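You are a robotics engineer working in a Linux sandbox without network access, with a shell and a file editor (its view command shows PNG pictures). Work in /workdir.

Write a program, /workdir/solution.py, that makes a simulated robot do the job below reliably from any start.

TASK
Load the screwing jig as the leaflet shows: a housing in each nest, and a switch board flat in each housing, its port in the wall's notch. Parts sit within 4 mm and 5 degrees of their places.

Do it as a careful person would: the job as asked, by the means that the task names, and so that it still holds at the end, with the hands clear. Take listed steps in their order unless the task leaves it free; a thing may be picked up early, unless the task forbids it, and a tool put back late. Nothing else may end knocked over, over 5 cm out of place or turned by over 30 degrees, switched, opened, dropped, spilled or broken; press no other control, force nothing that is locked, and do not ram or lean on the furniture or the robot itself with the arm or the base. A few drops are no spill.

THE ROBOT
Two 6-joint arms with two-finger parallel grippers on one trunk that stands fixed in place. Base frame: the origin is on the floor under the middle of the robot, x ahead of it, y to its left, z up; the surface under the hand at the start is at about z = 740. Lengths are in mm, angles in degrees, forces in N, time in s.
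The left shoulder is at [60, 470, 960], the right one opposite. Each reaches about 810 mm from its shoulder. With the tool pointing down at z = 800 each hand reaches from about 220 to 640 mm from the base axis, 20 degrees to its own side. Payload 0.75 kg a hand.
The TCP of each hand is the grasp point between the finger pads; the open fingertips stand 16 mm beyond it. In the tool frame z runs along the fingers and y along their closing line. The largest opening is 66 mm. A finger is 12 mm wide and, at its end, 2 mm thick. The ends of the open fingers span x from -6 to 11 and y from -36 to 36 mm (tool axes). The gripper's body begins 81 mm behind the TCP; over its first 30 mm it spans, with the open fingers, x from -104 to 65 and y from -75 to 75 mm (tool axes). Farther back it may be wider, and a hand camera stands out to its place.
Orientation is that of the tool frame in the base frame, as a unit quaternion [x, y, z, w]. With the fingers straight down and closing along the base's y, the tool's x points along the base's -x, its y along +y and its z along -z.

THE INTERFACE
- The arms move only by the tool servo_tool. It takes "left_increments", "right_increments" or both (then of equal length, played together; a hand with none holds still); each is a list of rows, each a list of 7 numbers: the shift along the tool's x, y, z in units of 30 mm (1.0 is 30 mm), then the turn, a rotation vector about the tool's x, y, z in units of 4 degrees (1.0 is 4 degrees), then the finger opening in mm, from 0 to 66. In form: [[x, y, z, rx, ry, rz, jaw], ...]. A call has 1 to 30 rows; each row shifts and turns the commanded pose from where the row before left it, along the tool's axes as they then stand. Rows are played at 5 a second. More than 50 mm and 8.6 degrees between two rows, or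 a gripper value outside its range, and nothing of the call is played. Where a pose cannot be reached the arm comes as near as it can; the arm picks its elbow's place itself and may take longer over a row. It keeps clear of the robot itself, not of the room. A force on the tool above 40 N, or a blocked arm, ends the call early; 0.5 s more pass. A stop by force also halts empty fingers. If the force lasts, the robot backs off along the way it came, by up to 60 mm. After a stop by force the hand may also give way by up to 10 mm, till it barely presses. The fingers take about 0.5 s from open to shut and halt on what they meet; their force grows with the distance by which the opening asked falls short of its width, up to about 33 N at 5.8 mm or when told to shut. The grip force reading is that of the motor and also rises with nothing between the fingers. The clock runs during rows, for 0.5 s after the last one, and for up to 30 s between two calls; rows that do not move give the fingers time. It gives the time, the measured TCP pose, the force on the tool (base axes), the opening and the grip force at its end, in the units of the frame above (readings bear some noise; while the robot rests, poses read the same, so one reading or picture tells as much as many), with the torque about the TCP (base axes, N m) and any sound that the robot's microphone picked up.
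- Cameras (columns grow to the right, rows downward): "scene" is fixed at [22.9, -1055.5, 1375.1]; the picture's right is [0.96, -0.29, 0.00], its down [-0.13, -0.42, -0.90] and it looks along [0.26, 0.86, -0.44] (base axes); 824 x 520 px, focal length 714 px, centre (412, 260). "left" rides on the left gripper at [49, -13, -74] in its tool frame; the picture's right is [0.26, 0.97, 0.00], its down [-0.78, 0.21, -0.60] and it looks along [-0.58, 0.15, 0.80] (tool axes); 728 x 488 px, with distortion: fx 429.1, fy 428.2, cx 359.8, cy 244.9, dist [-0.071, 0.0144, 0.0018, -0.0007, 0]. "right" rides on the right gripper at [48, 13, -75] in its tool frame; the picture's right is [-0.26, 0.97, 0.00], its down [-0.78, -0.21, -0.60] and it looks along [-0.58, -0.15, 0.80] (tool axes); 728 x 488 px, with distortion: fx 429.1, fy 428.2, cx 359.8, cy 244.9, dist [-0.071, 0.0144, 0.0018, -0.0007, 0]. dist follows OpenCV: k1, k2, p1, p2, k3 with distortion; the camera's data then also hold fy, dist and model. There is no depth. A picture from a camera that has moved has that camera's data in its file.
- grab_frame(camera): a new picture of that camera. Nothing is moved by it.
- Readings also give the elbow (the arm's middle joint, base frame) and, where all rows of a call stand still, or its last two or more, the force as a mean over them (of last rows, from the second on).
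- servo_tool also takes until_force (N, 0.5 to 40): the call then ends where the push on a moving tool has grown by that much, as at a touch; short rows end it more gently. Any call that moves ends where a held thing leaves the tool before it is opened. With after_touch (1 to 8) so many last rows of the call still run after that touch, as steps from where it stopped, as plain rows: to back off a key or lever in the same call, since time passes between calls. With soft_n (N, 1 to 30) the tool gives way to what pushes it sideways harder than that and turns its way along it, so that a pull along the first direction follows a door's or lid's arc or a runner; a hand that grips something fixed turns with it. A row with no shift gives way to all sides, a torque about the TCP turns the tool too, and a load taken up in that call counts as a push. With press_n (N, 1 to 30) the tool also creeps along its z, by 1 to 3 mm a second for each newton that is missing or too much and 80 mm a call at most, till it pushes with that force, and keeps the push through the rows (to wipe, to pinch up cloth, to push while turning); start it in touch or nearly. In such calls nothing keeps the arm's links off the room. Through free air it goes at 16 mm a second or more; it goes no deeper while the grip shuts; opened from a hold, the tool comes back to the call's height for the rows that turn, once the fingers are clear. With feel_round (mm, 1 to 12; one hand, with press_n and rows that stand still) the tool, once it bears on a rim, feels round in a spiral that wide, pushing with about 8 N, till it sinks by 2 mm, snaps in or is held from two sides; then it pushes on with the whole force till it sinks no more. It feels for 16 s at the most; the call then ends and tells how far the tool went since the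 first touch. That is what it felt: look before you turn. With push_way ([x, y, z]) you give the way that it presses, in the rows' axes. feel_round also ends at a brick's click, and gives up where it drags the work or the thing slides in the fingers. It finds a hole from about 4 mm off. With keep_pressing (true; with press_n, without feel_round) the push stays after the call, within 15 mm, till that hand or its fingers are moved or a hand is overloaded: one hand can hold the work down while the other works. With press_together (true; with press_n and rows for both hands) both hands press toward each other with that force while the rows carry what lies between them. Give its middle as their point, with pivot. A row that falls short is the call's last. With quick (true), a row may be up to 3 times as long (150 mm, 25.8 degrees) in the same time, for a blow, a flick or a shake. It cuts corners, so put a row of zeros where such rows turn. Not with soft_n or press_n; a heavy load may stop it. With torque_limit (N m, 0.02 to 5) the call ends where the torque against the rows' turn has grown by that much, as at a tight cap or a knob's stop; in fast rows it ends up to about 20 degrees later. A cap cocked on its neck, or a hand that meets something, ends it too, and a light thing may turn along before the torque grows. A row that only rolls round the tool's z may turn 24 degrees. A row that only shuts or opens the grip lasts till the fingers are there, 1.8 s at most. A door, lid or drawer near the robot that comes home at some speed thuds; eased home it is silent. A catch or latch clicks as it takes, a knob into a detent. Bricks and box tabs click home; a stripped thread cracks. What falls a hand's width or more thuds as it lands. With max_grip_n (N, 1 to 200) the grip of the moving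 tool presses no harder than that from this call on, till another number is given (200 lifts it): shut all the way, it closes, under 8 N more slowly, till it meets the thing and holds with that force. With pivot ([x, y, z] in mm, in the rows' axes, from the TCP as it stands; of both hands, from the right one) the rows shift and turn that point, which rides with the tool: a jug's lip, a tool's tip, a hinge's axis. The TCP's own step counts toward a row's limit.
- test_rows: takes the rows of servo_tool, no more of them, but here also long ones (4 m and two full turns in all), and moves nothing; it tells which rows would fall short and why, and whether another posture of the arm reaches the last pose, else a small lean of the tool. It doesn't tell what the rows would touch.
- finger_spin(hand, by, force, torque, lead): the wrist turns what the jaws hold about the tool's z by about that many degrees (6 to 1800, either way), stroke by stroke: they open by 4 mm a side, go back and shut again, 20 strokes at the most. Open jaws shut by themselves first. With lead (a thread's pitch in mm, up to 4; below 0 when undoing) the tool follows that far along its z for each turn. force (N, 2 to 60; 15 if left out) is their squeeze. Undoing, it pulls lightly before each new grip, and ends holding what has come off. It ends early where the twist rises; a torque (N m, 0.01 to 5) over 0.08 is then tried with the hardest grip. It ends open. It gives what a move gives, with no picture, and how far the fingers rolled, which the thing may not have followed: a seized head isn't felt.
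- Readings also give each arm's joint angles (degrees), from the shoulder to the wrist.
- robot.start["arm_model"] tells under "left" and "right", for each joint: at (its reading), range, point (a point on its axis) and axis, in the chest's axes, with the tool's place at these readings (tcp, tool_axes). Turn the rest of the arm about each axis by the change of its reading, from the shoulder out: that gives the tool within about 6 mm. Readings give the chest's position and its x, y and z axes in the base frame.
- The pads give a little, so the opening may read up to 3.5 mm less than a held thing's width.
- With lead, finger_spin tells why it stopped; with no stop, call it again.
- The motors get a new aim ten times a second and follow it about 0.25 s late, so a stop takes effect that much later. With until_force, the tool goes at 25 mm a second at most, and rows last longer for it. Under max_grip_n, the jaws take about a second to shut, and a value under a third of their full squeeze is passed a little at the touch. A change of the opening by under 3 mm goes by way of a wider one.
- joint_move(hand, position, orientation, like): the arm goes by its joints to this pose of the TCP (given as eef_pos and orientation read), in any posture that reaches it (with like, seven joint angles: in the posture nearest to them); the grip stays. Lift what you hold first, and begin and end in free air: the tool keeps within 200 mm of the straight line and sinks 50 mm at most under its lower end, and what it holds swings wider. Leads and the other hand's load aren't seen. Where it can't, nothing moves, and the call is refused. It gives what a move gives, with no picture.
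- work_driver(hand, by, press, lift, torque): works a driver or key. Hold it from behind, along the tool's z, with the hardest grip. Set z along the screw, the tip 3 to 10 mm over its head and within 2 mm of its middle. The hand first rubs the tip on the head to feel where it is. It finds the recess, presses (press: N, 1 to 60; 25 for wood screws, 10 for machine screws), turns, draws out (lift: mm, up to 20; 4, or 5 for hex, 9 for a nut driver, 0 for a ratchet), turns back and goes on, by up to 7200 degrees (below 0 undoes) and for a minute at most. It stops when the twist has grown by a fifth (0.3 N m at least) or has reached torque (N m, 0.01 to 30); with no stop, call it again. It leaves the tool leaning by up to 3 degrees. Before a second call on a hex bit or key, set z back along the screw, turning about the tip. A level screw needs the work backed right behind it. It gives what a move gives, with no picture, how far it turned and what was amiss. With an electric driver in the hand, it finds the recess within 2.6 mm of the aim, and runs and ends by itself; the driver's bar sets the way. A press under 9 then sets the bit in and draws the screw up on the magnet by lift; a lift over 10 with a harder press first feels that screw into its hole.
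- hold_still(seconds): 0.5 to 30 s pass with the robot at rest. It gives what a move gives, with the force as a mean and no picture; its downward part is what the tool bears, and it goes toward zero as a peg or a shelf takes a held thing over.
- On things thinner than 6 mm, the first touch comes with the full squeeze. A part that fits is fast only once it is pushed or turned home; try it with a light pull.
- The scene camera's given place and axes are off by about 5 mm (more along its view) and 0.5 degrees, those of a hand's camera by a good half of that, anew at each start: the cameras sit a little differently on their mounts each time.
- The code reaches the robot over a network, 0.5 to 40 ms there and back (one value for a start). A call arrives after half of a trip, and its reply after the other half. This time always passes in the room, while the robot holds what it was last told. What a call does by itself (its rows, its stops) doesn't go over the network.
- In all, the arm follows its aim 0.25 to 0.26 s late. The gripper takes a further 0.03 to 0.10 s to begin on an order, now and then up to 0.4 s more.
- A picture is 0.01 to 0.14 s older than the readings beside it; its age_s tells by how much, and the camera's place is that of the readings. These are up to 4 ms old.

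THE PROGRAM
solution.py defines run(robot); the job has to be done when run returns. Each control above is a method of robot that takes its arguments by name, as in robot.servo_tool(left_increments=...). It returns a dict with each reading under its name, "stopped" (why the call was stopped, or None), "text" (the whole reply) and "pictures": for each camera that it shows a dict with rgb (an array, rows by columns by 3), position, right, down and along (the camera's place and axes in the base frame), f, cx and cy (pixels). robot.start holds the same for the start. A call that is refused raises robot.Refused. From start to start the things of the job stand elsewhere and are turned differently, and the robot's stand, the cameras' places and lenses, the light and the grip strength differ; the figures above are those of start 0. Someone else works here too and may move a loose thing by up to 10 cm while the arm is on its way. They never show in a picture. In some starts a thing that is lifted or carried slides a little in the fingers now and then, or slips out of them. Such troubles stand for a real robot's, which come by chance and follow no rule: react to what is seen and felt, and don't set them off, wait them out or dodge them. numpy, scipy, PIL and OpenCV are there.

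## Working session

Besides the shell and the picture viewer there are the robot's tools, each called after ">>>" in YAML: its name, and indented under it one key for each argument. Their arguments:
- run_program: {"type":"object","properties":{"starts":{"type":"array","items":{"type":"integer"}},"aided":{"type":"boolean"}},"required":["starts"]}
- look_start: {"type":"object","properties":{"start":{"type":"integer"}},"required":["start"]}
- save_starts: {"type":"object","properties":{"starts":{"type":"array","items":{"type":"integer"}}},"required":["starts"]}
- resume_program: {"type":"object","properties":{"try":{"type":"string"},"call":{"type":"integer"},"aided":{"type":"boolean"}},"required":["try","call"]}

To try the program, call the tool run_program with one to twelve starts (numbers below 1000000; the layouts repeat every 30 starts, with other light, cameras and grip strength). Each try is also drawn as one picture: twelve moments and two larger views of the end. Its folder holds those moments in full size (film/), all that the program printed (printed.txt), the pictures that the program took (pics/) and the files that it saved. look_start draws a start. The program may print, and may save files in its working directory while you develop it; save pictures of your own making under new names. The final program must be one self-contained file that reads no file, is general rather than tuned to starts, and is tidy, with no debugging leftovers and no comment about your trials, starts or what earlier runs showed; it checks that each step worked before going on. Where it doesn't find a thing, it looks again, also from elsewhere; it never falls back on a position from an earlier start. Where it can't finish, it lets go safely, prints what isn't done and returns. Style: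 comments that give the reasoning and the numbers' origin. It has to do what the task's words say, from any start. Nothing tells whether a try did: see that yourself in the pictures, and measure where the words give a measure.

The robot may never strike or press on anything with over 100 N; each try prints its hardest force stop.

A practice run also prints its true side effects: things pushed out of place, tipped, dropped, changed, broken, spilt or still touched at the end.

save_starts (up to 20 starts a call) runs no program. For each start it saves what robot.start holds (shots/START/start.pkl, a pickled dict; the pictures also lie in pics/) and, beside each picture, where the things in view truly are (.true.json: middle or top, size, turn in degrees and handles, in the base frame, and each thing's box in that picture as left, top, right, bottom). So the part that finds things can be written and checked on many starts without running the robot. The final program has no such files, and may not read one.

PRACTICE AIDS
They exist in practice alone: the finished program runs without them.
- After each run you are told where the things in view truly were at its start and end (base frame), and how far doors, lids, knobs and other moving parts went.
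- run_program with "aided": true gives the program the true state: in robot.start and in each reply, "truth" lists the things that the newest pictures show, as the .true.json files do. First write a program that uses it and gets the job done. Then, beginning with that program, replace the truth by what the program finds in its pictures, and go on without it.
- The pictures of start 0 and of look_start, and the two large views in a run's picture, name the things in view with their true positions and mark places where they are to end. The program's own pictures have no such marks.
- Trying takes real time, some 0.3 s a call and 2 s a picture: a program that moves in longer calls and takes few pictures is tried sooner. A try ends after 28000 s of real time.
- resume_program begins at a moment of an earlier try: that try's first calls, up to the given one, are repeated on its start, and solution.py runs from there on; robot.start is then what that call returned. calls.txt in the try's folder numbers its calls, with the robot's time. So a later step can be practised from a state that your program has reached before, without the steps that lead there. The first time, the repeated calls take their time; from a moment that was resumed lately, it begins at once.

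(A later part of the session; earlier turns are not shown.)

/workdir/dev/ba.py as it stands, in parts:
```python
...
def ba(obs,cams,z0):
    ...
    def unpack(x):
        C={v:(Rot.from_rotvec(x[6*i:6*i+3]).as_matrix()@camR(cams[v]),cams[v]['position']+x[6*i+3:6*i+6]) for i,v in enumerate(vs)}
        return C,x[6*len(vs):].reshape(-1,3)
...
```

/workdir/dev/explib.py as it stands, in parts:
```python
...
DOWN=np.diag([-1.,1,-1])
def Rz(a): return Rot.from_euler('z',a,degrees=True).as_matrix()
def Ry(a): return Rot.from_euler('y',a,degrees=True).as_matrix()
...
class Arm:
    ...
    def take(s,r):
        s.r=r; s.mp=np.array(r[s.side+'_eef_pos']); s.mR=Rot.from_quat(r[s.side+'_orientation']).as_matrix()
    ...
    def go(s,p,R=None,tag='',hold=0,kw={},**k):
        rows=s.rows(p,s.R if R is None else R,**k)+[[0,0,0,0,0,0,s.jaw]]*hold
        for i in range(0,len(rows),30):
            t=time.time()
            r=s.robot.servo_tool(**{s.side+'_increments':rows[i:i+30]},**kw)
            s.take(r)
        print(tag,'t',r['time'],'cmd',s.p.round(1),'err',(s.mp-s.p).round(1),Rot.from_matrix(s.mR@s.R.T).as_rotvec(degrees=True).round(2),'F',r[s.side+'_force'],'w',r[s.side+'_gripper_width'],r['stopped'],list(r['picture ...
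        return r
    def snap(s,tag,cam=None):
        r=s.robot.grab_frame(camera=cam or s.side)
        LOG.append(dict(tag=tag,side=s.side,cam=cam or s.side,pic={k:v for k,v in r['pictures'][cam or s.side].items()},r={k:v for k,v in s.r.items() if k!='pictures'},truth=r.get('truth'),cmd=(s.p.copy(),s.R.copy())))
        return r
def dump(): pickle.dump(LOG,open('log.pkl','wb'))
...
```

```bash
mkdir -p /workdir/src; cd /workdir; cat > dev/core0.py <<'EOF'
import cv2
import numpy as np
from scipy.spatial import ConvexHull
from scipy.spatial.transform import Rotation

def pose(xyz=(0, 0, 0), yaw=0.0, pitch=0.0, roll=0.0):
    T = np.eye(4)
    T[:3, :3] = Rotation.from_euler("ZYX", [yaw, pitch, roll], degrees=True).as_matrix()
    T[:3, 3] = xyz
    return T
def twist(v):
    T = np.eye(4)
    T[:3, :3] = Rotation.from_rotvec(v[3:], degrees=True).as_matrix()
    T[:3, 3] = v[:3]
    return T
def untwist(T):
    return np.r_[T[:3, 3], Rotation.from_matrix(T[:3, :3]).as_rotvec(degrees=True)]
inv = np.linalg.inv
def apply(T, pts):
    return np.asarray(pts, float) @ T[:3, :3].T + T[:3, 3]

class Shot:
    def __init__(self, pic):
        self.rgb = pic["rgb"].astype(np.float32)
        self.soft = cv2.GaussianBlur(self.rgb, (0, 0), 0.7)
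        self.f = np.array([pic["f"], pic.get("fy", pic["f"])])
        self.c = np.array([pic["cx"], pic["cy"]])
        self.dist = np.array(pic.get("dist", np.zeros(5)), float)
        self.cam = np.eye(4)
        self.cam[:3, :3] = Rotation.from_matrix(np.c_[pic["right"], pic["down"], pic["along"]]).as_matrix()
        self.cam[:3, 3] = pic["position"]
        self.free = np.ones(self.rgb.shape[:2], np.float32)
    def project(self, pts):
        z = np.maximum(pts[..., 2], 5.0)
        x, y = pts[..., 0] / z, pts[..., 1] / z
        k1, k2, p1, p2, k3 = self.dist
        r2 = np.minimum(x * x + y * y, 2.0)
        k = 1 + r2 * (k1 + r2 * (k2 + r2 * k3))
        u = x * k + 2 * p1 * x * y + p2 * (r2 + 2 * x * x)
        v = y * k + 2 * p2 * x * y + p1 * (r2 + 2 * y * y)
        return np.stack([u, v], -1) * self.f + self.c
def sample(img, uv):
    uv = np.clip(uv, -50, 2000).astype(np.float32)
    return cv2.remap(img, uv[..., 0], uv[..., 1], cv2.INTER_LINEAR)

def box(x0, x1, y0, y1, z0, z1):
    return np.array([(x, y, z) for z in (z0, z1) for x, y in ((x0, y0), (x1, y0), (x1, y1), (x0, y1))], float)
def ring(x, y, z, r, n=16, a0=0, a1=None):
    a = np.radians(np.linspace(a0, a0 + 360, n, endpoint=False) if a1 is None else np.linspace(a0, a1, n))
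    return np.c_[x + r * np.cos(a), y + r * np.sin(a), np.full(n, float(z))]

class Model:
    def __init__(self, spacing, lazy=False):
        self.spacing, self.lazy = spacing, lazy
        self.V, self.rows, self.hulls = np.zeros((0, 3)), [], []
    def _add(self, pts):
        k = len(self.V); self.V = np.r_[self.V, pts]; return k
    def solid(self, pts, tone, draw=True):
        k = self._add(pts)
        if self.lazy: return
        hull = ConvexHull(pts)
        self.hulls.append((np.unique(hull.equations.round(5), axis=0), tone))
        for i, tri in enumerate(hull.simplices if draw else []):
            for corner, j in enumerate(hull.neighbors[i]):
                n1, n2 = hull.equations[i, :3], hull.equations[j, :3]
                if j > i and n1 @ n2 < 0.9999:
                    a, b = np.delete(tri, corner)
                    self.rows.append((k + a, k + b, n1, n2, pts.mean(0), tone, 0.0, len(self.hulls) - 1))
    def mark(self, pts, tone, width=0.0, closed=True, facing=(0,0,1)):
        pts = np.asarray(pts, float)
        k = self._add(pts)
        if self.lazy: return
        n = np.array(facing, float)
        for a in range(len(pts) - (not closed)):
            b = (a + 1) % len(pts)
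            left = pts[a] + np.cross(n, pts[b] - pts[a])
            self.rows.append((k + a, k + b, n, n, left, tone, width, -1))
    def done(self):
        if self.lazy: return self
        a, b, n1, n2, inner, tone, width, owner = (np.array(c) for c in zip(*self.rows))
        length = np.linalg.norm(self.V[b] - self.V[a], axis=1)
        count = np.maximum(1, np.round(length / self.spacing)).astype(int)
        e = np.repeat(np.arange(len(a)), count)
        f = np.concatenate([(np.arange(n) + 0.5) / n for n in count])[:, None]
        self.a, self.b, self.frac, self.edge = a[e], b[e], f, e
        self.P = self.V[a[e]] * (1 - f) + self.V[b[e]] * f
        self.T = ((self.V[b] - self.V[a]) / length[:, None])[e]
        self.n1, self.n2, self.inner, self.tone, self.width, self.owner = n1[e], n2[e], inner[e], tone[e], width[e], owner[e]
        return self
    def crossings(self, eye, pts):
        for planes, tone in self.hulls:
            h = planes[:, :3] @ eye + planes[:, 3] - 0.1
            d = (pts - eye) @ planes[:, :3].T
            t = -h / np.where(np.abs(d) < 1e-9, 1e-9, d)
            enter = np.where(d < 0, t, 0).max(1)
            leave = np.where(d >= 0, t, 1e9).min(1)
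            yield np.where(enter < leave, enter, np.inf), tone
    def visible(self, eye):
        sight = eye - self.P
        dist = np.linalg.norm(sight, axis=1)
        c1, c2 = (self.n1 * sight).sum(1) / dist, (self.n2 * sight).sum(1) / dist
        idx = np.flatnonzero(np.where(self.owner < 0, c1 > 0.2, c1 * c2 < 0))
        keep = np.ones(len(idx), bool)
        for k, (enter, tone) in enumerate(self.crossings(eye, self.P[idx])):
            hidden = enter < 1 - 0.8 / dist[idx]
            merged = np.isfinite(enter) & (self.owner[idx] >= 0) & (self.tone[idx] == tone).all(1)
            keep &= ~(hidden | merged) | (self.owner[idx] == k)
        return idx[keep]

def match(shot, model, T, reach, others=()):
    """T: model -> camera. Returns idx, uv, normals, offsets, weights."""
    eye = inv(T)[:3, 3]
    idx = model.visible(eye)
    Q = apply(T, model.P[idx])
    keep = Q[:, 2] > 20
    for other, To in others:
        for enter, _ in other.crossings(inv(To)[:3, 3], apply(inv(To), Q)):
            keep &= enter > 0.995
    uv = shot.project(Q)
    keep &= sample(shot.free, uv[None])[0] > 0.99
    idx, Q, uv = idx[keep], Q[keep], uv[keep]
    if len(idx) < 8: return None
    tang = model.T[idx] @ T[:3, :3].T
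    d = shot.project(Q + 0.1 * tang) - uv
    n = np.c_[-d[:, 1], d[:, 0]] / np.linalg.norm(d, axis=1)[:, None]
    inner = apply(T, model.inner[idx]) - Q
    inner -= tang * (inner * tang).sum(1)[:, None]
    inner /= np.linalg.norm(inner, axis=1)[:, None]
    across = ((shot.project(Q + 0.1 * inner) - uv) * n).sum(1) * 10
    n *= np.sign(across)[:, None]
    s = np.arange(-reach - 0.5, reach + 0.6, 0.5)
    def profile(shift):
        at = uv[:, None] + (s + shift[:, None])[..., None] * n[:, None]
        return (sample(shot.soft, at) * model.tone[idx][:, None]).sum(2)
    w = model.width[idx]
    half = np.where(w > 0, np.clip(w * np.abs(across) * 0.5 + 1.0, 1.5, 6), 1.0)
    a, m, b = profile(half), profile(0 * half), profile(-half)
    resp = np.where(w[:, None] > 0, (2 * m - a - b) / 2 - 0.25*np.abs(a-b), a - b)
    mid = resp[:, 1:-1]
    peak = (mid >= resp[:, :-2]) & (mid > resp[:, 2:]) & (mid > 4)
    merit = np.where(peak, np.sqrt(np.abs(mid)) * np.exp(-0.5 * (s[1:-1] / (0.7 * reach)) ** 2), 0)
    k = merit.argmax(1) + 1
    i = np.arange(len(idx))
    lo, top, hi = resp[i, k - 1], resp[i, k], resp[i, k + 1]
    off = s[k] + 0.25 * np.clip((hi - lo) / np.maximum(2 * top - lo - hi, 1e-3), -1, 1)
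    weight = np.where(merit.max(1) > 0, np.clip(top / 20, 0, 1), 0)
    return idx, uv, n, off, weight

def track(shot, model, T, reaches=(10, 7, 5, 3, 2, 2), sigma=(20, 20, 20, 10, 10, 10), others=()):
    T0 = T
    for reach in reaches:
        m = match(shot, model, T, reach, others)
        if m is None: return T, 0, 0
        idx, uv, n, off, weight = m
        P = model.P[idx]
        J = np.stack([((shot.project(apply(T @ twist(0.01 * e), P)) - uv) * n).sum(1) * 100 for e in np.eye(6)], 1)
        prior = np.diag(1 / np.square(sigma, dtype=float)) * 4
        gone = untwist(inv(T0) @ T)
        step = np.zeros(6)
        for scale in np.geomspace(reach, max(0.5, reach / 6), 6):
            w = weight / (1 + ((off - J @ step) / scale) ** 2) ** 2
            step = np.linalg.solve((J.T * w) @ J + prior, (J.T * w) @ off - prior @ gone)
        T = T @ twist(step)
    good = (np.abs(off - J @ step) < 1.0) & (weight > 0.3)
    return T, good.mean(), len(idx)
EOF
cat > dev/models0.py <<'EOF'
from core0 import *
LILAC=(0,-0.7,1); LIGHT=(0.33,0.34,0.33); DARK=(-0.33,-0.34,-0.33); CREAM=(0,0.5,0.5); BROWN=(1,-1,0); PCB=(-0.7,1,-0.3); RED=(1,0,0); CHIP=(0,-1,0); BEIGE=(1,0,-0.3); GREY=(0.5,-0.7,0.2)
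HP=dict(R=35,Rb=34.2,zb=5,R0=31,zt=38,zr=43,W=20,Wb=19.5,zl=30,zf=26.5,Wf=16,xe=-125.3,xt=-128.5,yt=11.4,ztab=36.5,n0=-53.2,n1=-43.3,zn=33.3,hub=14.3,zh=50,
  xrf=-38.6,xrr=-68.8,zrib=35,bx0=-43.8,by0=1.5,bx1=-63.5,by1=-5.2,zboss=32,rb=2.5,rh=0.9,sx=-14.7,sy=27.1,zs=37.2,Rn=34.3,Ri=29,zi=37,
  plx0=-38,plx1=-31,ply0=22,ply1=27,plz0=32,plz1=38,prx0=-39,prx1=-31,pry0=-26.5,pry1=-22,prz0=32,prz1=38)
def housing(p,lazy=False):
    p=type('P',(),p); m=Model(2.0,lazy)
    m.solid(np.r_[ring(0,0,p.zt,p.R,48),ring(0,0,p.zb,p.Rb,48),ring(0,0,0,p.R0,48)],LILAC)
    m.solid(np.r_[ring(0,0,p.zr,p.R,25,-90,90),ring(0,0,p.zt-2,p.R-.05,25,-90,90)],LILAC)
    m.solid(np.r_[box(p.xe,-25,-p.W,p.W,p.zl,31.5),box(p.xe,-25,-p.Wf,p.Wf,p.zf,p.zl)[:4]],LILAC)
    m.solid(box(p.xe,-28,p.W-1.4,p.W,31,p.zt),LILAC)
    m.solid(box(p.xe,p.n0,-p.W,-p.W+1.4,31,p.zt),LILAC)
    m.solid(box(p.n1,-28,-p.W,-p.W+1.4,31,p.zt),LILAC)
    m.solid(box(p.n0-1,p.n1+1,-p.W,-p.W+1.4,31,p.zn),LILAC)
    m.solid(box(p.xe,p.xe+1.4,-p.W,p.W,31,p.zt),LILAC)
    m.solid(box(p.xt,p.xe+1,-p.yt,p.yt,34,p.ztab),LILAC)
    m.solid(box(p.plx0,p.plx1,p.ply0,p.ply1,p.plz0,p.plz1),CREAM)
    m.solid(box(p.prx0,p.prx1,p.pry0,p.pry1,p.prz0,p.prz1),CREAM)
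    m.solid(np.r_[ring(0,0,p.zh,p.hub,24),ring(0,0,38,p.hub,24)],LIGHT,False)
    m.mark(ring(0,0,p.zh,p.hub,32),LIGHT)
    m.mark([(p.xrf,-14,p.zrib),(p.xrf,13.5,p.zrib)],LIGHT,1.2,False)
    m.mark([(p.xrr,-14,p.zrib),(p.xrr,13.5,p.zrib)],LIGHT,1.2,False)
    for x,y in ((p.bx0,p.by0),(p.bx1,p.by1)):
        m.mark(ring(x,y,p.zboss,p.rb,10),LIGHT); m.mark(ring(x,y,p.zboss,p.rh,8),DARK)
    m.mark(ring(0,0,p.zt,p.Rn,12,150,210),LIGHT,1.2,False)
    return m.done()
JP=dict(X=94,Y=140,t=10,pitch=90,cx=46,r0=35.6,r1=39.6,L=9,h0=10,h1=14,rt=38.6,s0=-62,s1=-48,so=28,si=20.6,st=25,sz=26,e0=31,e1=35,sx=88,sy=134,sr=3.5)
def jig(p,lazy=False):
    p=type('P',(),p); m=Model(3.0,lazy)
    m.solid(box(-p.X,p.X,-p.Y,p.Y,-p.t,0),BROWN)
    for y in (-p.pitch,0,p.pitch):
        post=np.array([(r,s,z) for s in (-p.L,p.L) for r,z in ((p.r0,0),(p.r1,0),(p.r1,p.h1),(p.rt,p.h1),(p.r0,p.h0))])
        for a in (45,135,225,315): m.solid(apply(pose((p.cx,y,0),a),post),CREAM)
        m.solid(box(p.s0,p.s1,y-p.so,y+p.so,0,p.sz),CREAM)
        for s in (-1,1):
            m.solid(np.array([(x,y+s*v,z) for x in (p.s0,p.s1) for v,z in ((p.si,p.sz-1),(p.so,p.sz-1),(p.so,p.e1),(p.st,p.e1),(p.si,p.e0))]),CREAM)
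    for sx in (-1,1):
        for sy in (-1,1): m.mark(ring(sx*p.sx,sy*p.sy,0.3,p.sr,8),CREAM)
    return m.done()
BP=dict(X=13.7,Y=15.7,t=1.2,h0x=9.8,h0y=3.0,h1x=-9.8,h1y=-3.9,ro=2.3,ri=1.0,lx0=-10.8,lx1=-1,ly0=9.3,ly1=15.2,zs=5,rx0=-13,rx1=-5.4,ry0=-15.6,ry1=-9.8,
  ux0=0.5,ux1=9.5,uy0=-19,uy1=-11.2,uz=3.2,ub=1.0,ox0=-1.7,ox1=7.3,oy0=-6.5,oy1=-3.4,oz=2.2,c0x0=3,c0x1=8.5,c0y0=6.5,c0y1=13.5,c0z=1.5,c1x0=1.5,c1x1=5.3,c1y0=-1.2,c1y1=2.7,c1z=1.5,c2x0=-12.5,c2x1=-8.5,c2y0=0.5,c2y1=6.5,c2z=1)
def board(p,lazy=False):
    p=type('P',(),p); m=Model(1.0,lazy)
    m.solid(box(-p.X,p.X,-p.Y,p.Y,-p.t,0),PCB)
    m.solid(box(p.lx0,p.lx1,p.ly0,p.ly1,0,p.zs),BEIGE)
    m.solid(box(p.rx0,p.rx1,p.ry0,p.ry1,0,p.zs),BEIGE)
    m.solid(np.r_[box(p.ux0,p.ux1,p.uy0,p.uy1,p.ub,p.uz-p.ub),box(p.ux0+p.ub,p.ux1-p.ub,p.uy0,p.uy1,0,p.uz)],RED)
    m.solid(box(p.ox0,p.ox1,p.oy0,p.oy1,0,p.oz),(1,0,-1))
    m.solid(box(p.c0x0,p.c0x1,p.c0y0,p.c0y1,0,p.c0z),GREY)
    m.solid(box(p.c1x0,p.c1x1,p.c1y0,p.c1y1,0,p.c1z),GREY)
    m.solid(box(p.c2x0,p.c2x1,p.c2y0,p.c2y1,0,p.c2z),GREY)
    for x,y in ((p.h0x,p.h0y),(p.h1x,p.h1y)):
        m.mark(ring(x,y,0.02,p.ro,14),RED); m.mark(ring(x,y,0.02,p.ri,8),DARK)
    return m.done()
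EOF
cat > dev/fit.py <<'EOF'
import sys; sys.path.insert(0,'/workdir/dev')
import pickle, json
from models0 import *
from scipy.optimize import least_squares
def fingermask(sh):
    dark=(cv2.GaussianBlur(sh.rgb,(0,0),1.5).max(2)<100)&(np.ptp(cv2.GaussianBlur(sh.rgb,(0,0),1.5),axis=2)<16)
    n,lab,st,_=cv2.connectedComponentsWithStats(cv2.morphologyEx(dark.astype(np.uint8),cv2.MORPH_OPEN,np.ones((7,7))))
    m=np.isin(lab,[i for i in range(1,n) if (lab[-1]==i).any() and st[i,4]>8000])
    sh.free=1-cv2.dilate(m.astype(np.float32),np.ones((9,9))); sh.free[:3]=0;sh.free[-3:]=0;sh.free[:,:3]=0;sh.free[:,-3:]=0
def draw(sh,model,T,sc=3,reach=2,others=(),size=None,show=None):
    m=match(sh,model,T,reach,others)
    if m is None: return np.zeros((100,100,3),np.uint8)
    idx,uv,n,off,w=m
    lo=np.maximum(uv.min(0)-10,0).astype(int); hi=np.minimum(uv.max(0)+10,sh.rgb.shape[1::-1]).astype(int)
    if size: sc=size/max(hi-lo)
    im=cv2.resize(np.ascontiguousarray(sh.rgb[lo[1]:hi[1],lo[0]:hi[0],::-1]).astype(np.uint8),None,fx=sc,fy=sc,interpolation=cv2.INTER_CUBIC)
    for p,o,ww in zip(uv,off,w):
        q=((p-lo+.5)*sc-.5)*8
        cv2.circle(im,(int(q[0]),int(q[1])),10,(255,0,0) if ww<.3 else (0,255,255) if abs(o)<1 else (0,0,255),-1,cv2.LINE_AA,3)
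    return np.ascontiguousarray(im[::-1,::-1])
def sheet(T,nc,out='/tmp/m0.png'):
    H=max(t.shape[0] for t in T);W=max(t.shape[1] for t in T)
    O=np.zeros((H*((len(T)+nc-1)//nc),W*nc,3),np.uint8)
    for i,t in enumerate(T): O[i//nc*H:i//nc*H+t.shape[0],i%nc*W:i%nc*W+t.shape[1]]=t
    cv2.imwrite(out,O)
def jointfit(build,par,shots,Ts,fixed=(),reaches=(6,4,3,3,2,2),psig=1.5,others=None):
    names=[k for k in par if k not in fixed]; p0=np.array([par[k] for k in names],float); par=dict(par); Ts=list(Ts)
    for reach in reaches:
        model=build(par); V0=model.V
        dV=[(build({**par,k:par[k]+.01},True).V-V0)*100 for k in names]
        rows=[];offs=[];ws=[];n=len(names);N=n+6*len(Ts)
        for i,(sh,T) in enumerate(zip(shots,Ts)):
            m=match(sh,model,T,reach,others[i] if others else ())
            if m is None: continue
            idx,uv,nn,off,w=m; P=model.P[idx]; J=np.zeros((len(idx),N),np.float32)
            for j,e in enumerate(np.eye(6)): J[:,n+6*i+j]=((sh.project(apply(T@twist(.01*e),P))-uv)*nn).sum(1)*100
            f=model.frac[idx]
            for j,d in enumerate(dV):
                dP=d[model.a[idx]]*(1-f)+d[model.b[idx]]*f
                J[:,j]=((sh.project(apply(T,P+.01*dP))-uv)*nn).sum(1)*100
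            rows.append(J);offs.append(off);ws.append(w)
        J=np.vstack(rows);off=np.concatenate(offs);w0=np.concatenate(ws)
        pr=np.r_[np.full(n,4/psig**2),np.full(N-n,.02)]; gone=np.r_[np.array([par[k] for k in names])-p0,np.zeros(N-n)]
        x=np.zeros(N)
        for sc in np.geomspace(reach,max(.7,reach/4),5):
            w=w0/(1+((off-J@x)/sc)**2)**2
            A=(J.T*w)@J+np.diag(pr); x=np.linalg.solve(A,(J.T*w)@off-pr*gone)
        for j,k in enumerate(names): par[k]=float(par[k]+x[j])
        Ts=[T@twist(x[n+6*i:n+6*i+6]) for i,T in enumerate(Ts)]
        r=off-J@x; print('reach',reach,'inl',((abs(r)<1)&(w0>.3)).mean().round(3),'med',np.median(abs(r[w0>.3])).round(3))
    sd=np.sqrt(np.diag(np.linalg.inv(A)))
    print({k:round(v,2) for k,v in par.items()}); print('weak:',[k for j,k in enumerate(names) if sd[j]>.25])
    return par,Ts
def camT(c):
    T=np.eye(4);T[:3,:3]=c[0];T[:3,3]=c[1];return inv(T)
EOF
cat > dev/fit1.py <<'EOF'
from fit import *
L=pickle.load(open('/workdir/runs/005_start2/log.pkl','rb'))
S=[Shot(l['pic']) for l in L]
for s in S: fingermask(s)
which=sys.argv[1]
build,par,f,views,fixed=dict(h=(housing,HP,'h_cams',range(15),('zt','xe')),j=(jig,JP,'j_cams',range(26,38),('pitch',)),b=(board,BP,'b_cams',range(15,26),('Y',)))[which]
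C=pickle.load(open(f+'.pkl','rb')); Ts={v:camT(c) for v,c in C.items()}
if which=='h': Ts={v:T@pose((0,0,0),-1) for v,T in Ts.items()}
model=build(par)
for v in views:
    if v not in Ts:
        u=min(C,key=lambda u:abs(u-v)); T=inv(S[v].cam)@S[u].cam@Ts[u]
        cands=[track(S[v],model,T@pose((dx,dy,0)),(16,12,8,5,3,2)) for dx in (-5,0,5) for dy in (-5,0,5)]
    else: cands=[track(S[v],model,Ts[v],(5,3,2))]
    Ts[v],q,n=max(cands,key=lambda c:c[1]); print(v,round(q,2),n,end='; ')
par,TT=jointfit(build,par,[S[v] for v in views],[Ts[v] for v in views],fixed)
model=build(par)
for v,T in zip(views,TT):
    T,q,n=track(S[v],model,T,(2,2)); W=S[v].cam@T; print(v,round(q,2),n,untwist(W).round(1))
pickle.dump((par,dict(zip(views,TT))),open(which+'_fit.pkl','wb'))
sheet([draw(S[v],model,T,size=520) for v,T in list(zip(views,TT))[:12:2]],3)
EOF
cd dev; time python3 fit1.py b; cp /tmp/m0.png /tmp/m1.png; python3 fit1.py j; cp /tmp/m0.png /tmp/m2.png;  python3 fit1.py h
```

```text
15 0.7 274; 16 0.74 359; 17 0.76 352; 18 0.69 209; 19 0.66 243; 20 0.58 224; 21 0.67 220; 22 0.62 244; 23 0.63 352; 24 0.68 342; 25 0.74 347; reach 6 inl 0.859 med 0.237
reach 4 inl 0.878 med 0.22
reach 3 inl 0.878 med 0.214
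reach 3 inl 0.88 med 0.213
reach 2 inl 0.876 med 0.202
reach 2 inl 0.877 med 0.199
{'X': 13.75, 'Y': 15.7, 't': 0.55, 'h0x': 9.76, 'h0y': 2.9, 'h1x': -9.78, 'h1y': -3.99, 'ro': 2.4, 'ri': 1.13, 'lx0': -10.63, 'lx1': -1.16, 'ly0': 9.32, 'ly1': 15.0, 'zs': 5.03, 'rx0': -13.04, 'rx1': -5.53, 'ry0': -15.65, 'ry1': -10.01, 'ux0': 1.92, 'ux1': 10.02, 'uy0': -18.49, 'uy1': -10.37, 'uz': 4.47, 'ub': 2.11, 'ox0': -1.29, 'ox1': 7.15, 'oy0': -6.52, 'oy1': -3.51, 'oz': 2.06, 'c0x0': 3.71, 'c0x1': 8.97, 'c0y0': 6.86, 'c0y1': 13.56, 'c0z': 1.22, 'c1x0': 2.62, 'c1x1': 6.06, 'c1y0': -0.91, 'c1y1': 2.7, 'c1z': 1.87, 'c2x0': -12.13, 'c2x1': -8.34, 'c2y0': 0.99, 'c2y1': 6.74, 'c2z': 1.11}
weak: []
15 0.93 266 [ 3.682e+02 -4.279e+02  7.631e+02 -3.000e-01  1.200e+00 -1.400e+00]
16 0.96 354 [ 3.659e+02 -4.285e+02  7.618e+02 -4.000e-01  1.200e+00 -1.600e+00]
17 0.92 350 [ 3.636e+02 -4.291e+02  7.606e+02 -4.000e-01  1.000e+00 -1.600e+00]
18 0.92 206 [ 364.8 -428.2  760.2   -0.     1.    -1.6]
19 0.92 236 [ 3.656e+02 -4.271e+02  7.612e+02  2.000e-01  1.500e+00 -1.700e+00]
20 0.8 219 [ 367.7 -425.8  762.9    1.5    1.5   -1.1]
21 0.8 217 [ 3.682e+02 -4.245e+02  7.627e+02  2.100e+00 -1.000e-01 -1.300e+00]
22 0.87 241 [ 3.625e+02 -4.289e+02  7.609e+02  1.000e-01  1.300e+00 -1.500e+00]
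23 0.77 345 [ 3.622e+02 -4.274e+02  7.617e+02 -2.000e-01  1.100e+00 -1.600e+00]
24 0.81 333 [ 3.627e+02 -4.281e+02  7.629e+02 -9.000e-01  5.000e-01 -2.000e+00]
25 0.91 344 [ 3.628e+02 -4.260e+02  7.617e+02 -2.000e-01  1.500e+00 -1.600e+00]
26 0.65 673; 27 0.61 644; 28 0.6 695; 29 0.78 760; 30 0.77 672; 31 0.64 670; 32 0.56 718; 33 0.73 384; 34 0.64 417; 35 0.63 560; 36 0.74 624; 37 0.5 324; reach 6 inl 0.873 med 0.156
reach 4 inl 0.902 med 0.145
reach 3 inl 0.901 med 0.136
reach 3 inl 0.902 med 0.137
reach 2 inl 0.901 med 0.134
reach 2 inl 0.902 med 0.133
{'X': 92.68, 'Y': 138.61, 't': 9.6, 'pitch': 90, 'cx': 46.02, 'r0': 33.88, 'r1': 39.75, 'L': 10.04, 'h0': 9.17, 'h1': 13.01, 'rt': 36.86, 's0': -61.62, 's1': -47.87, 'so': 27.41, 'si': 21.3, 'st': 24.47, 'sz': 22.27, 'e0': 29.36, 'e1': 33.47, 'sx': 87.06, 'sy': 133.05, 'sr': 3.22}
weak: ['e0']
26 0.92 689 [ 376.2 -228.1  760.9   -1.3    1.2   -0.8]
27 0.92 661 [ 372.9 -231.8  756.1   -1.2    0.8   -1.5]
28 0.94 700 [ 374.2 -230.5  755.1   -0.8    1.2   -1.5]
29 0.96 765 [ 3.759e+02 -2.261e+02  7.567e+02 -2.000e-01  1.500e+00 -1.500e+00]
30 0.94 678 [ 3.764e+02 -2.228e+02  7.582e+02  7.000e-01  1.700e+00 -1.100e+00]
31 0.92 677 [ 371.3 -229.1  758.8   -1.3    0.9   -1.5]
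32 0.78 730 [ 371.  -225.9  759.6   -1.3    1.    -1.5]
33 0.91 389 [ 378.3 -226.7  756.1   -0.9    1.3   -1.2]
34 0.89 415 [ 376.3 -228.7  754.    -0.8    1.2   -1.6]
35 0.9 570 [ 3.774e+02 -2.269e+02  7.545e+02 -1.000e-01  1.400e+00 -1.500e+00]
36 0.94 611 [ 3.783e+02 -2.231e+02  7.577e+02  6.000e-01  1.700e+00 -1.200e+00]
37 0.72 333 [ 374.9 -227.7  754.8   -1.     1.1   -1.7]
0 0.66 321; 1 0.6 338; 2 0.59 326; 3 0.51 308; 4 0.71 260; 5 0.67 218; 6 0.69 186; 7 0.61 247; 8 0.66 307; 9 0.67 325; 10 0.8 212; 11 0.68 320; 12 0.74 309; 13 0.68 279; 14 0.64 286; reach 6 inl 0.861 med 0.305
reach 4 inl 0.888 med 0.247
reach 3 inl 0.871 med 0.253
reach 3 inl 0.882 med 0.243
reach 2 inl 0.861 med 0.225
reach 2 inl 0.869 med 0.224
{'R': 34.06, 'Rb': 32.81, 'zb': 5.12, 'R0': 30.08, 'zt': 38, 'zr': 45.54, 'W': 20.67, 'Wb': 19.5, 'zl': 30.0, 'zf': 26.4, 'Wf': 16.09, 'xe': -125.3, 'xt': -127.97, 'yt': 11.41, 'ztab': 37.56, 'n0': -52.52, 'n1': -42.92, 'zn': 34.08, 'hub': 14.3, 'zh': 51.76, 'xrf': -38.45, 'xrr': -68.47, 'zrib': 35.92, 'bx0': -43.73, 'by0': 1.44, 'bx1': -63.14, 'by1': -5.38, 'zboss': 32.93, 'rb': 2.68, 'rh': 0.79, 'sx': -14.7, 'sy': 27.1, 'zs': 37.2, 'Rn': 33.28, 'Ri': 29.0, 'zi': 37.0, 'plx0': -37.64, 'plx1': -31.42, 'ply0': 22.15, 'ply1': 26.45, 'plz0': 33.26, 'plz1': 39.48, 'prx0': -38.57, 'prx1': -30.36, 'pry0': -26.55, 'pry1': -22.22, 'prz0': 33.24, 'prz1': 39.33}
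weak: ['zb', 'Wb', 'zl', 'zf', 'Wf', 'ztab', 'sx', 'sy', 'zs', 'Ri', 'zi', 'plz0']
0 0.92 322 [ 3.599e+02  1.075e+02  7.392e+02 -9.000e-01 -1.400e+00  7.000e-01]
1 0.92 301 [ 3.591e+02  1.082e+02  7.374e+02 -9.000e-01 -1.300e+00  6.000e-01]
2 0.89 315 [ 3.596e+02  1.076e+02  7.382e+02 -9.000e-01 -1.300e+00  5.000e-01]
3 0.87 315 [ 3.594e+02  1.066e+02  7.391e+02 -1.000e+00 -1.500e+00  3.000e-01]
4 0.81 257 [ 3.598e+02  1.062e+02  7.393e+02 -1.400e+00 -1.700e+00  3.000e-01]
5 0.85 217 [ 3.603e+02  1.069e+02  7.396e+02 -1.300e+00 -1.400e+00  4.000e-01]
6 0.78 185 [ 3.610e+02  1.082e+02  7.398e+02 -2.100e+00 -1.600e+00  6.000e-01]
7 0.77 244 [ 3.594e+02  1.073e+02  7.387e+02 -9.000e-01 -1.100e+00  3.000e-01]
8 0.8 304 [ 3.605e+02  1.070e+02  7.387e+02 -1.300e+00 -1.000e+00  2.000e-01]
9 0.75 313 [ 3.604e+02  1.065e+02  7.388e+02 -1.000e+00 -8.000e-01  1.000e-01]
10 0.93 212 [ 3.605e+02  1.079e+02  7.422e+02 -1.300e+00 -1.400e+00  5.000e-01]
11 0.88 321 [ 3.587e+02  1.049e+02  7.411e+02 -1.200e+00 -1.400e+00  4.000e-01]
12 0.8 314 [ 3.591e+02  1.056e+02  7.390e+02 -1.000e+00 -1.100e+00  3.000e-01]
13 0.75 281 [ 3.597e+02  1.060e+02  7.383e+02 -7.000e-01 -1.100e+00  3.000e-01]
14 0.85 281 [358.9 106.6 737.   -0.8  -0.8  -0. ]
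real	0m10.548s
user	0m6.718s
sys	0m0.819s
```

View /tmp/m0.png

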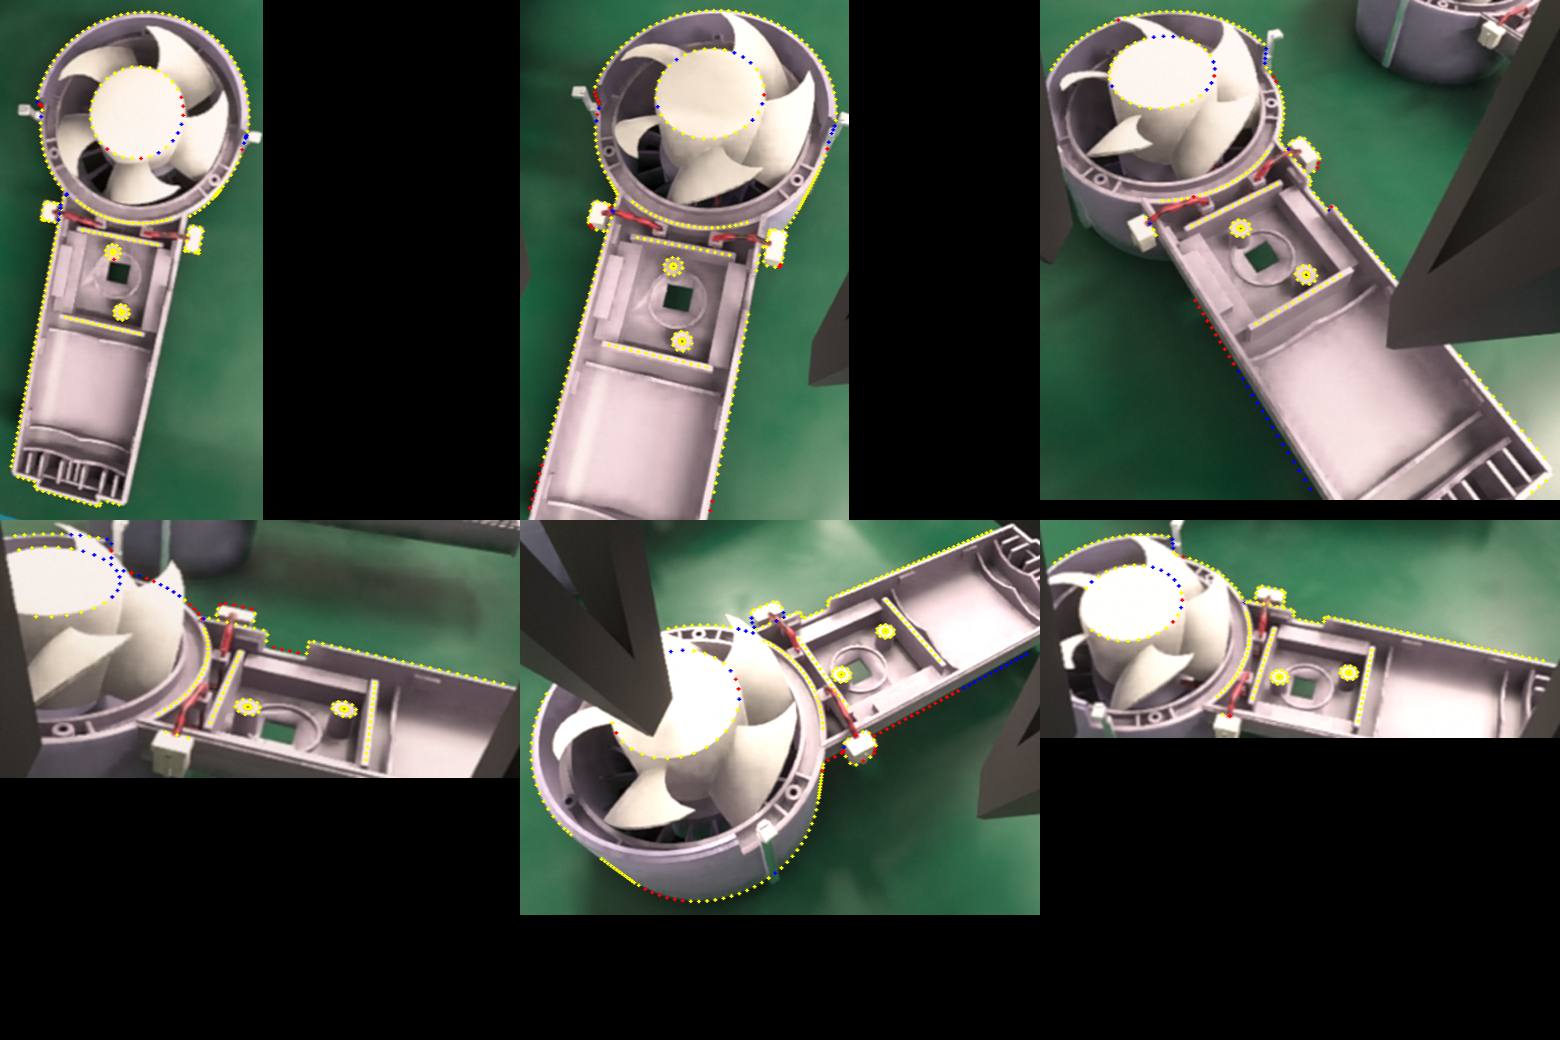

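View /tmp/m1.png

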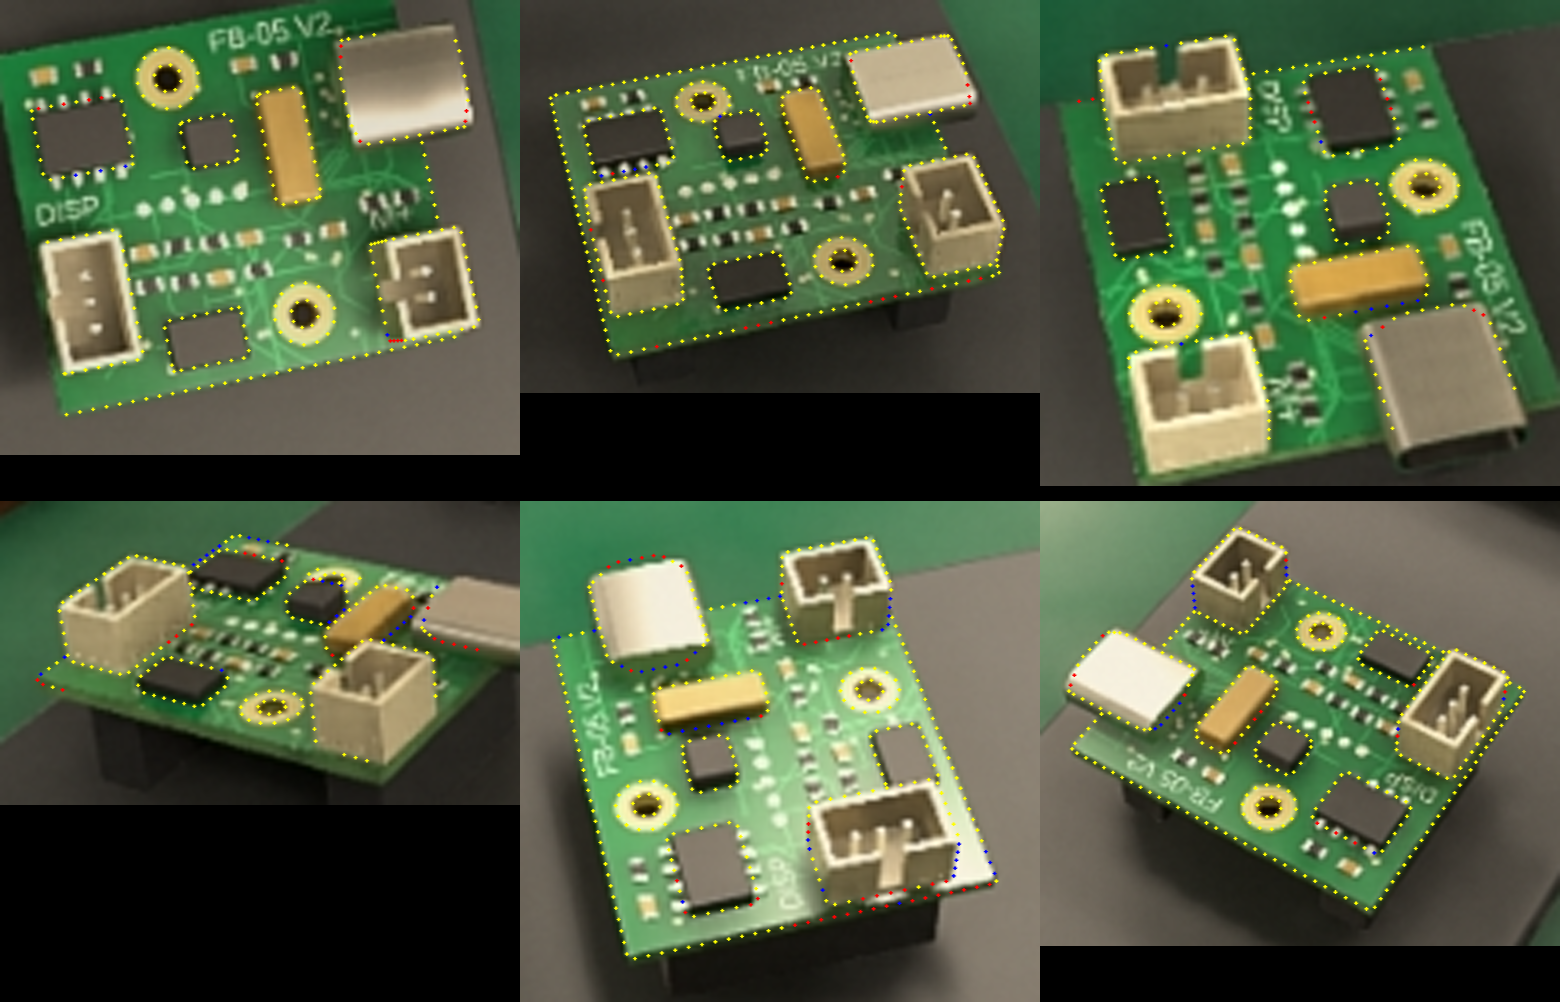

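```bash
cd /workdir; cat > dev/e3.py <<'EOF'
def dither(a,target,amps,axes,tag):
    rows=[]
    for k,A in enumerate(amps):
        rows+=a.rows(np.array(target)+np.array(axes[k%len(axes)])*A,a.R,n=1)
    rows+=a.rows(target,a.R,n=1)
    r=a.robot.servo_tool(**{a.side+'_increments':rows}); a.take(r)
    print(tag,'err',(a.mp-a.p).round(1),Rot.from_matrix(a.mR@a.R.T).as_rotvec(degrees=True).round(2),r[a.side+'_force'])
def run(robot):
    a=Arm(robot,'right'); b=Arm(robot,'left')
    b.go([330,200,950],Ry(-30)@DOWN,'l')
    for j in [66,50,40,25,10,0]:
        b.go(b.p,None,'j',jaw=j,hold=3); b.snap('fl %d'%j)
    b.go([300,350,1000],DOWN,'l',jaw=66)
    a.go([330,-250,900],Ry(10)@DOWN,'r')
    for j in [66,50,40,25,10,0]:
        a.go(a.p,None,'j',jaw=j,hold=3); a.snap('fr %d'%j)
    a.go([365,-320,850],Rz(90)@DOWN,'r',jaw=30)
    a.go([365,-310,795],Rz(90)@DOWN,'r',hold=2); a.snap('s')
    for d in [(2,0,0)]*3+[(-2,0,0)]*6+[(2,0,0)]*3+[(0,2,0)]*3+[(0,-2,0)]*6+[(0,2,0)]*3+[(0,0,2)]*5+[(0,0,-2)]*5:
        a.go(a.p+d,None,str(d),hold=1); a.snap('s')
    T=np.array([365,-310,800.])
    for pre in [(15,15,15),(-15,-15,0),(15,-15,20)]:
        for name,amps,axes in [('d1',[10,-8,6.4,-5,4,-3,2,-1],[(0.6,0.6,0.6)]),('d2',[10,10,-8,-8,6.4,6.4,-5,-5,4,4,-3,-3,2,2,-1,-1],[(0.6,0.6,0.6)]),('c',list(np.linspace(9,1,24)),[(1,0,.7),(.5,.87,.35),(-.5,.87,-.35),(-1,0,-.7),(-.5,-.87,-.35),(.5,-.87,.35)])]:
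            a.go(T+pre,None,'pre'); dither(a,T,amps,axes,name); a.snap(name)
    for x in (253,303,353):
      for y in (-279,-429):
        for yaw in (0,90,-90):
            s=(a.p.copy(),a.R.copy()); rows=a.rows([x,y,850],Rz(yaw)@DOWN,n=1)+a.rows([x,y,770],Rz(yaw)@DOWN,n=4); a.p,a.R=s
            try: r=robot.test_rows(right_increments=rows); print(x,y,yaw,r['text'][:400])
            except Exception as e: print(x,y,yaw,repr(e))
    print(r.keys())
    dump()
EOF
cat dev/explib.py dev/e3.py > solution.py
```

```text
(no output)
```

>>> run_program:
  starts: [1]
  aided: true

```text
start 1: the program ran to its end; ended at 105 s after 143 calls; force stops 0; side effects: none; picture: runs/006_start1/film.png
truly, at the start (base frame, mm): open fan housing middle [419.0, 24.0, 765.0], turned 12.0 degrees; switch board middle [303.0, -329.0, 755.0], turned -90.0 degrees; open fan housing middle [316.0, 186.0, 765.0], turned -96.0 degrees; switch board middle [365.0, -329.0, 755.0], turned -90.0 degrees; open fan housing middle [378.0, 301.0, 765.0], turned 95.0 degrees; switch board middle [427.0, -329.0, 755.0], turned -90.0 degrees; left spare rotor middle [330.0, 296.0, 780.0], turned to -0.0 degrees (shut 0.0, open 360.0); right spare rotor middle [410.0, 72.0, 780.0], turned to 0.0 degrees (shut 0.0, open 360.0); middle spare rotor middle [364.0, 181.0, 780.0], turned to -0.0 degrees (shut 0.0, open 360.0); leaflet middle [640.0, 3.0, 873.0], turned -86.0 degrees
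truly, at the end (base frame, mm): open fan housing middle [419.0, 24.0, 765.0], turned 12.0 degrees; switch board middle [303.0, -329.0, 755.0], turned -90.0 degrees; open fan housing middle [316.0, 186.0, 765.0], turned -96.0 degrees; switch board middle [365.0, -329.0, 755.0], turned -90.0 degrees; open fan housing middle [378.0, 301.0, 765.0], turned 95.0 degrees; switch board middle [427.0, -329.0, 755.0], turned -90.0 degrees; left spare rotor middle [330.0, 296.0, 780.0], turned to -0.0 degrees (shut 0.0, open 360.0); middle spare rotor middle [364.0, 181.0, 780.0], turned to -0.0 degrees (shut 0.0, open 360.0); right spare rotor middle [410.0, 72.0, 780.0], turned to 0.0 degrees (shut 0.0, open 360.0); leaflet middle [640.0, 3.0, 873.0], turned -86.0 degrees
truly, parts that move: left spare rotor turns from 0 (shut) to 360 (open) degrees: -0 at the start, -0 to -0 on the way, -0 at the end; right spare rotor turns from 0 (shut) to 360 (open) degrees: 0 at the start, 0 to 0 on the way, 0 at the end; middle spare rotor turns from 0 (shut) to 360 (open) degrees: -0 at the start, -0 to -0 on the way, -0 at the end
.1 None [] 0.8
(0, 0, -2) t 60.5 cmd [ 365. -310.  797.] err [-0.1  0.8  3.6] [ 0.97 -0.    0.  ] F [-2.9, -1.6, 4.2] w 30.1 None [] 0.4
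(0, 0, -2) t 61.5 cmd [ 365. -310.  795.] err [0.2 1.1 2.4] [0.89 0.08 0.  ] F [-2.3, -1.9, 2.9] w 30.1 None [] 1.8
pre t 62.4 cmd [ 380. -295.  815.] err [-4.2 -0.3 -0.8] [ 0.73  0.73 -0.16] F [-3.2, -3.6, -1.3] w 30.1 None [] 0.6
d1 err [-2.1  3.6 -1.4] [0.65 0.49 0.16] [4.6, 2.6, -3.2]
pre t 65.7 cmd [ 380. -295.  815.] err [-3.2 -2.6 -1.1] [ 0.73  0.57 -0.16] F [-5.7, -3.9, -0.3] w 30.1 None [] 0.6
d2 err [-2.2  0.8 -1.8] [0.57 0.73 0.08] [-3.1, -0.8, -2.7]
pre t 70.6 cmd [ 380. -295.  815.] err [-1.3 -0.4  0.7] [ 0.89  0.41 -0.16] F [-6.6, -4.7, 0.4] w 30.1 None [] 0.6
c err [-2.3  1.8 -1.3] [ 0.73  0.57 -0.16] [3.6, 2.1, -4.6]
pre t 76.8 cmd [ 350. -325.  800.] err [-0.1  4.2 -1.5] [0.65 0.49 0.  ] F [5.8, 5.0, -4.6] w 30.1 None [] 0.5
d1 err [1.5 1.6 2.9] [ 1.05 -0.08 -0.16] [0.6, -1.1, 3.0]
pre t 79.9 cmd [ 350. -325.  800.] err [ 0.7  3.7 -1.4] [0.65 0.49 0.16] F [5.1, 4.8, -5.4] w 30.1 None [] 0.5
d2 err [0.3 1.4 2.7] [ 0.97 -0.   -0.16] [-2.8, -3.0, 3.0]
pre t 84.5 cmd [ 350. -325.  800.] err [ 0.1  5.5 -1.1] [0.65 0.49 0.16] F [6.4, 4.8, -4.2] w 30.1 None [] 0.5
c err [-0.4  3.   1.9] [ 0.97 -0.    0.  ] [1.1, 0.6, -1.1]
pre t 91.0 cmd [ 380. -325.  820.] err [-7.3  3.  -4.7] [ 0.49  1.3  -0.16] F [-1.5, 0.4, -5.6] w 30.1 None [] 0.4
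d1 err [1.4 2.8 3.1] [ 1.05 -0.08  0.16] [1.5, 0.7, 1.8]
pre t 94.3 cmd [ 380. -325.  820.] err [-7.8  0.  -6.2] [ 0.49  1.13 -0.08] F [-2.1, 0.0, -5.4] w 30.1 None [] 0.4
d2 err [-0.7  1.3  2.7] [ 0.97 -0.    0.16] [-1.4, -0.3, 1.6]
pre t 99.2 cmd [ 380. -325.  820.] err [-6.7  2.4 -6. ] [ 0.49  1.13 -0.08] F [-2.4, -0.5, -6.2] w 30.1 None [] 0.5
c err [-0.4  2.4  0.3] [0.81 0.32 0.  ] [-0.1, 0.1, -0.9]
253 -279 0 every row is in reach
253 -279 90 every row is in reach
253 -279 -90 every row is in reach
253 -429 0 every row is in reach
253 -429 90 every row is in reach
253 -429 -90 every row is in reach
303 -279 0 every row is in reach
303 -279 90 every row is in reach
303 -279 -90 every row is in reach
303 -429 0 every row is in reach
303 -429 90 every row is in reach
303 -429 -90 every row is in reach
353 -279 0 every row is in reach
353 -279 90 every row is in reach
353 -279 -90 every row is in reach
353 -429 0 every row is in reach
353 -429 90 every row is in reach
353 -429 -90 every row is in reach
dict_keys(['stopped', 'text', 'every row is in reach', 'truth', 'pictures'])
```

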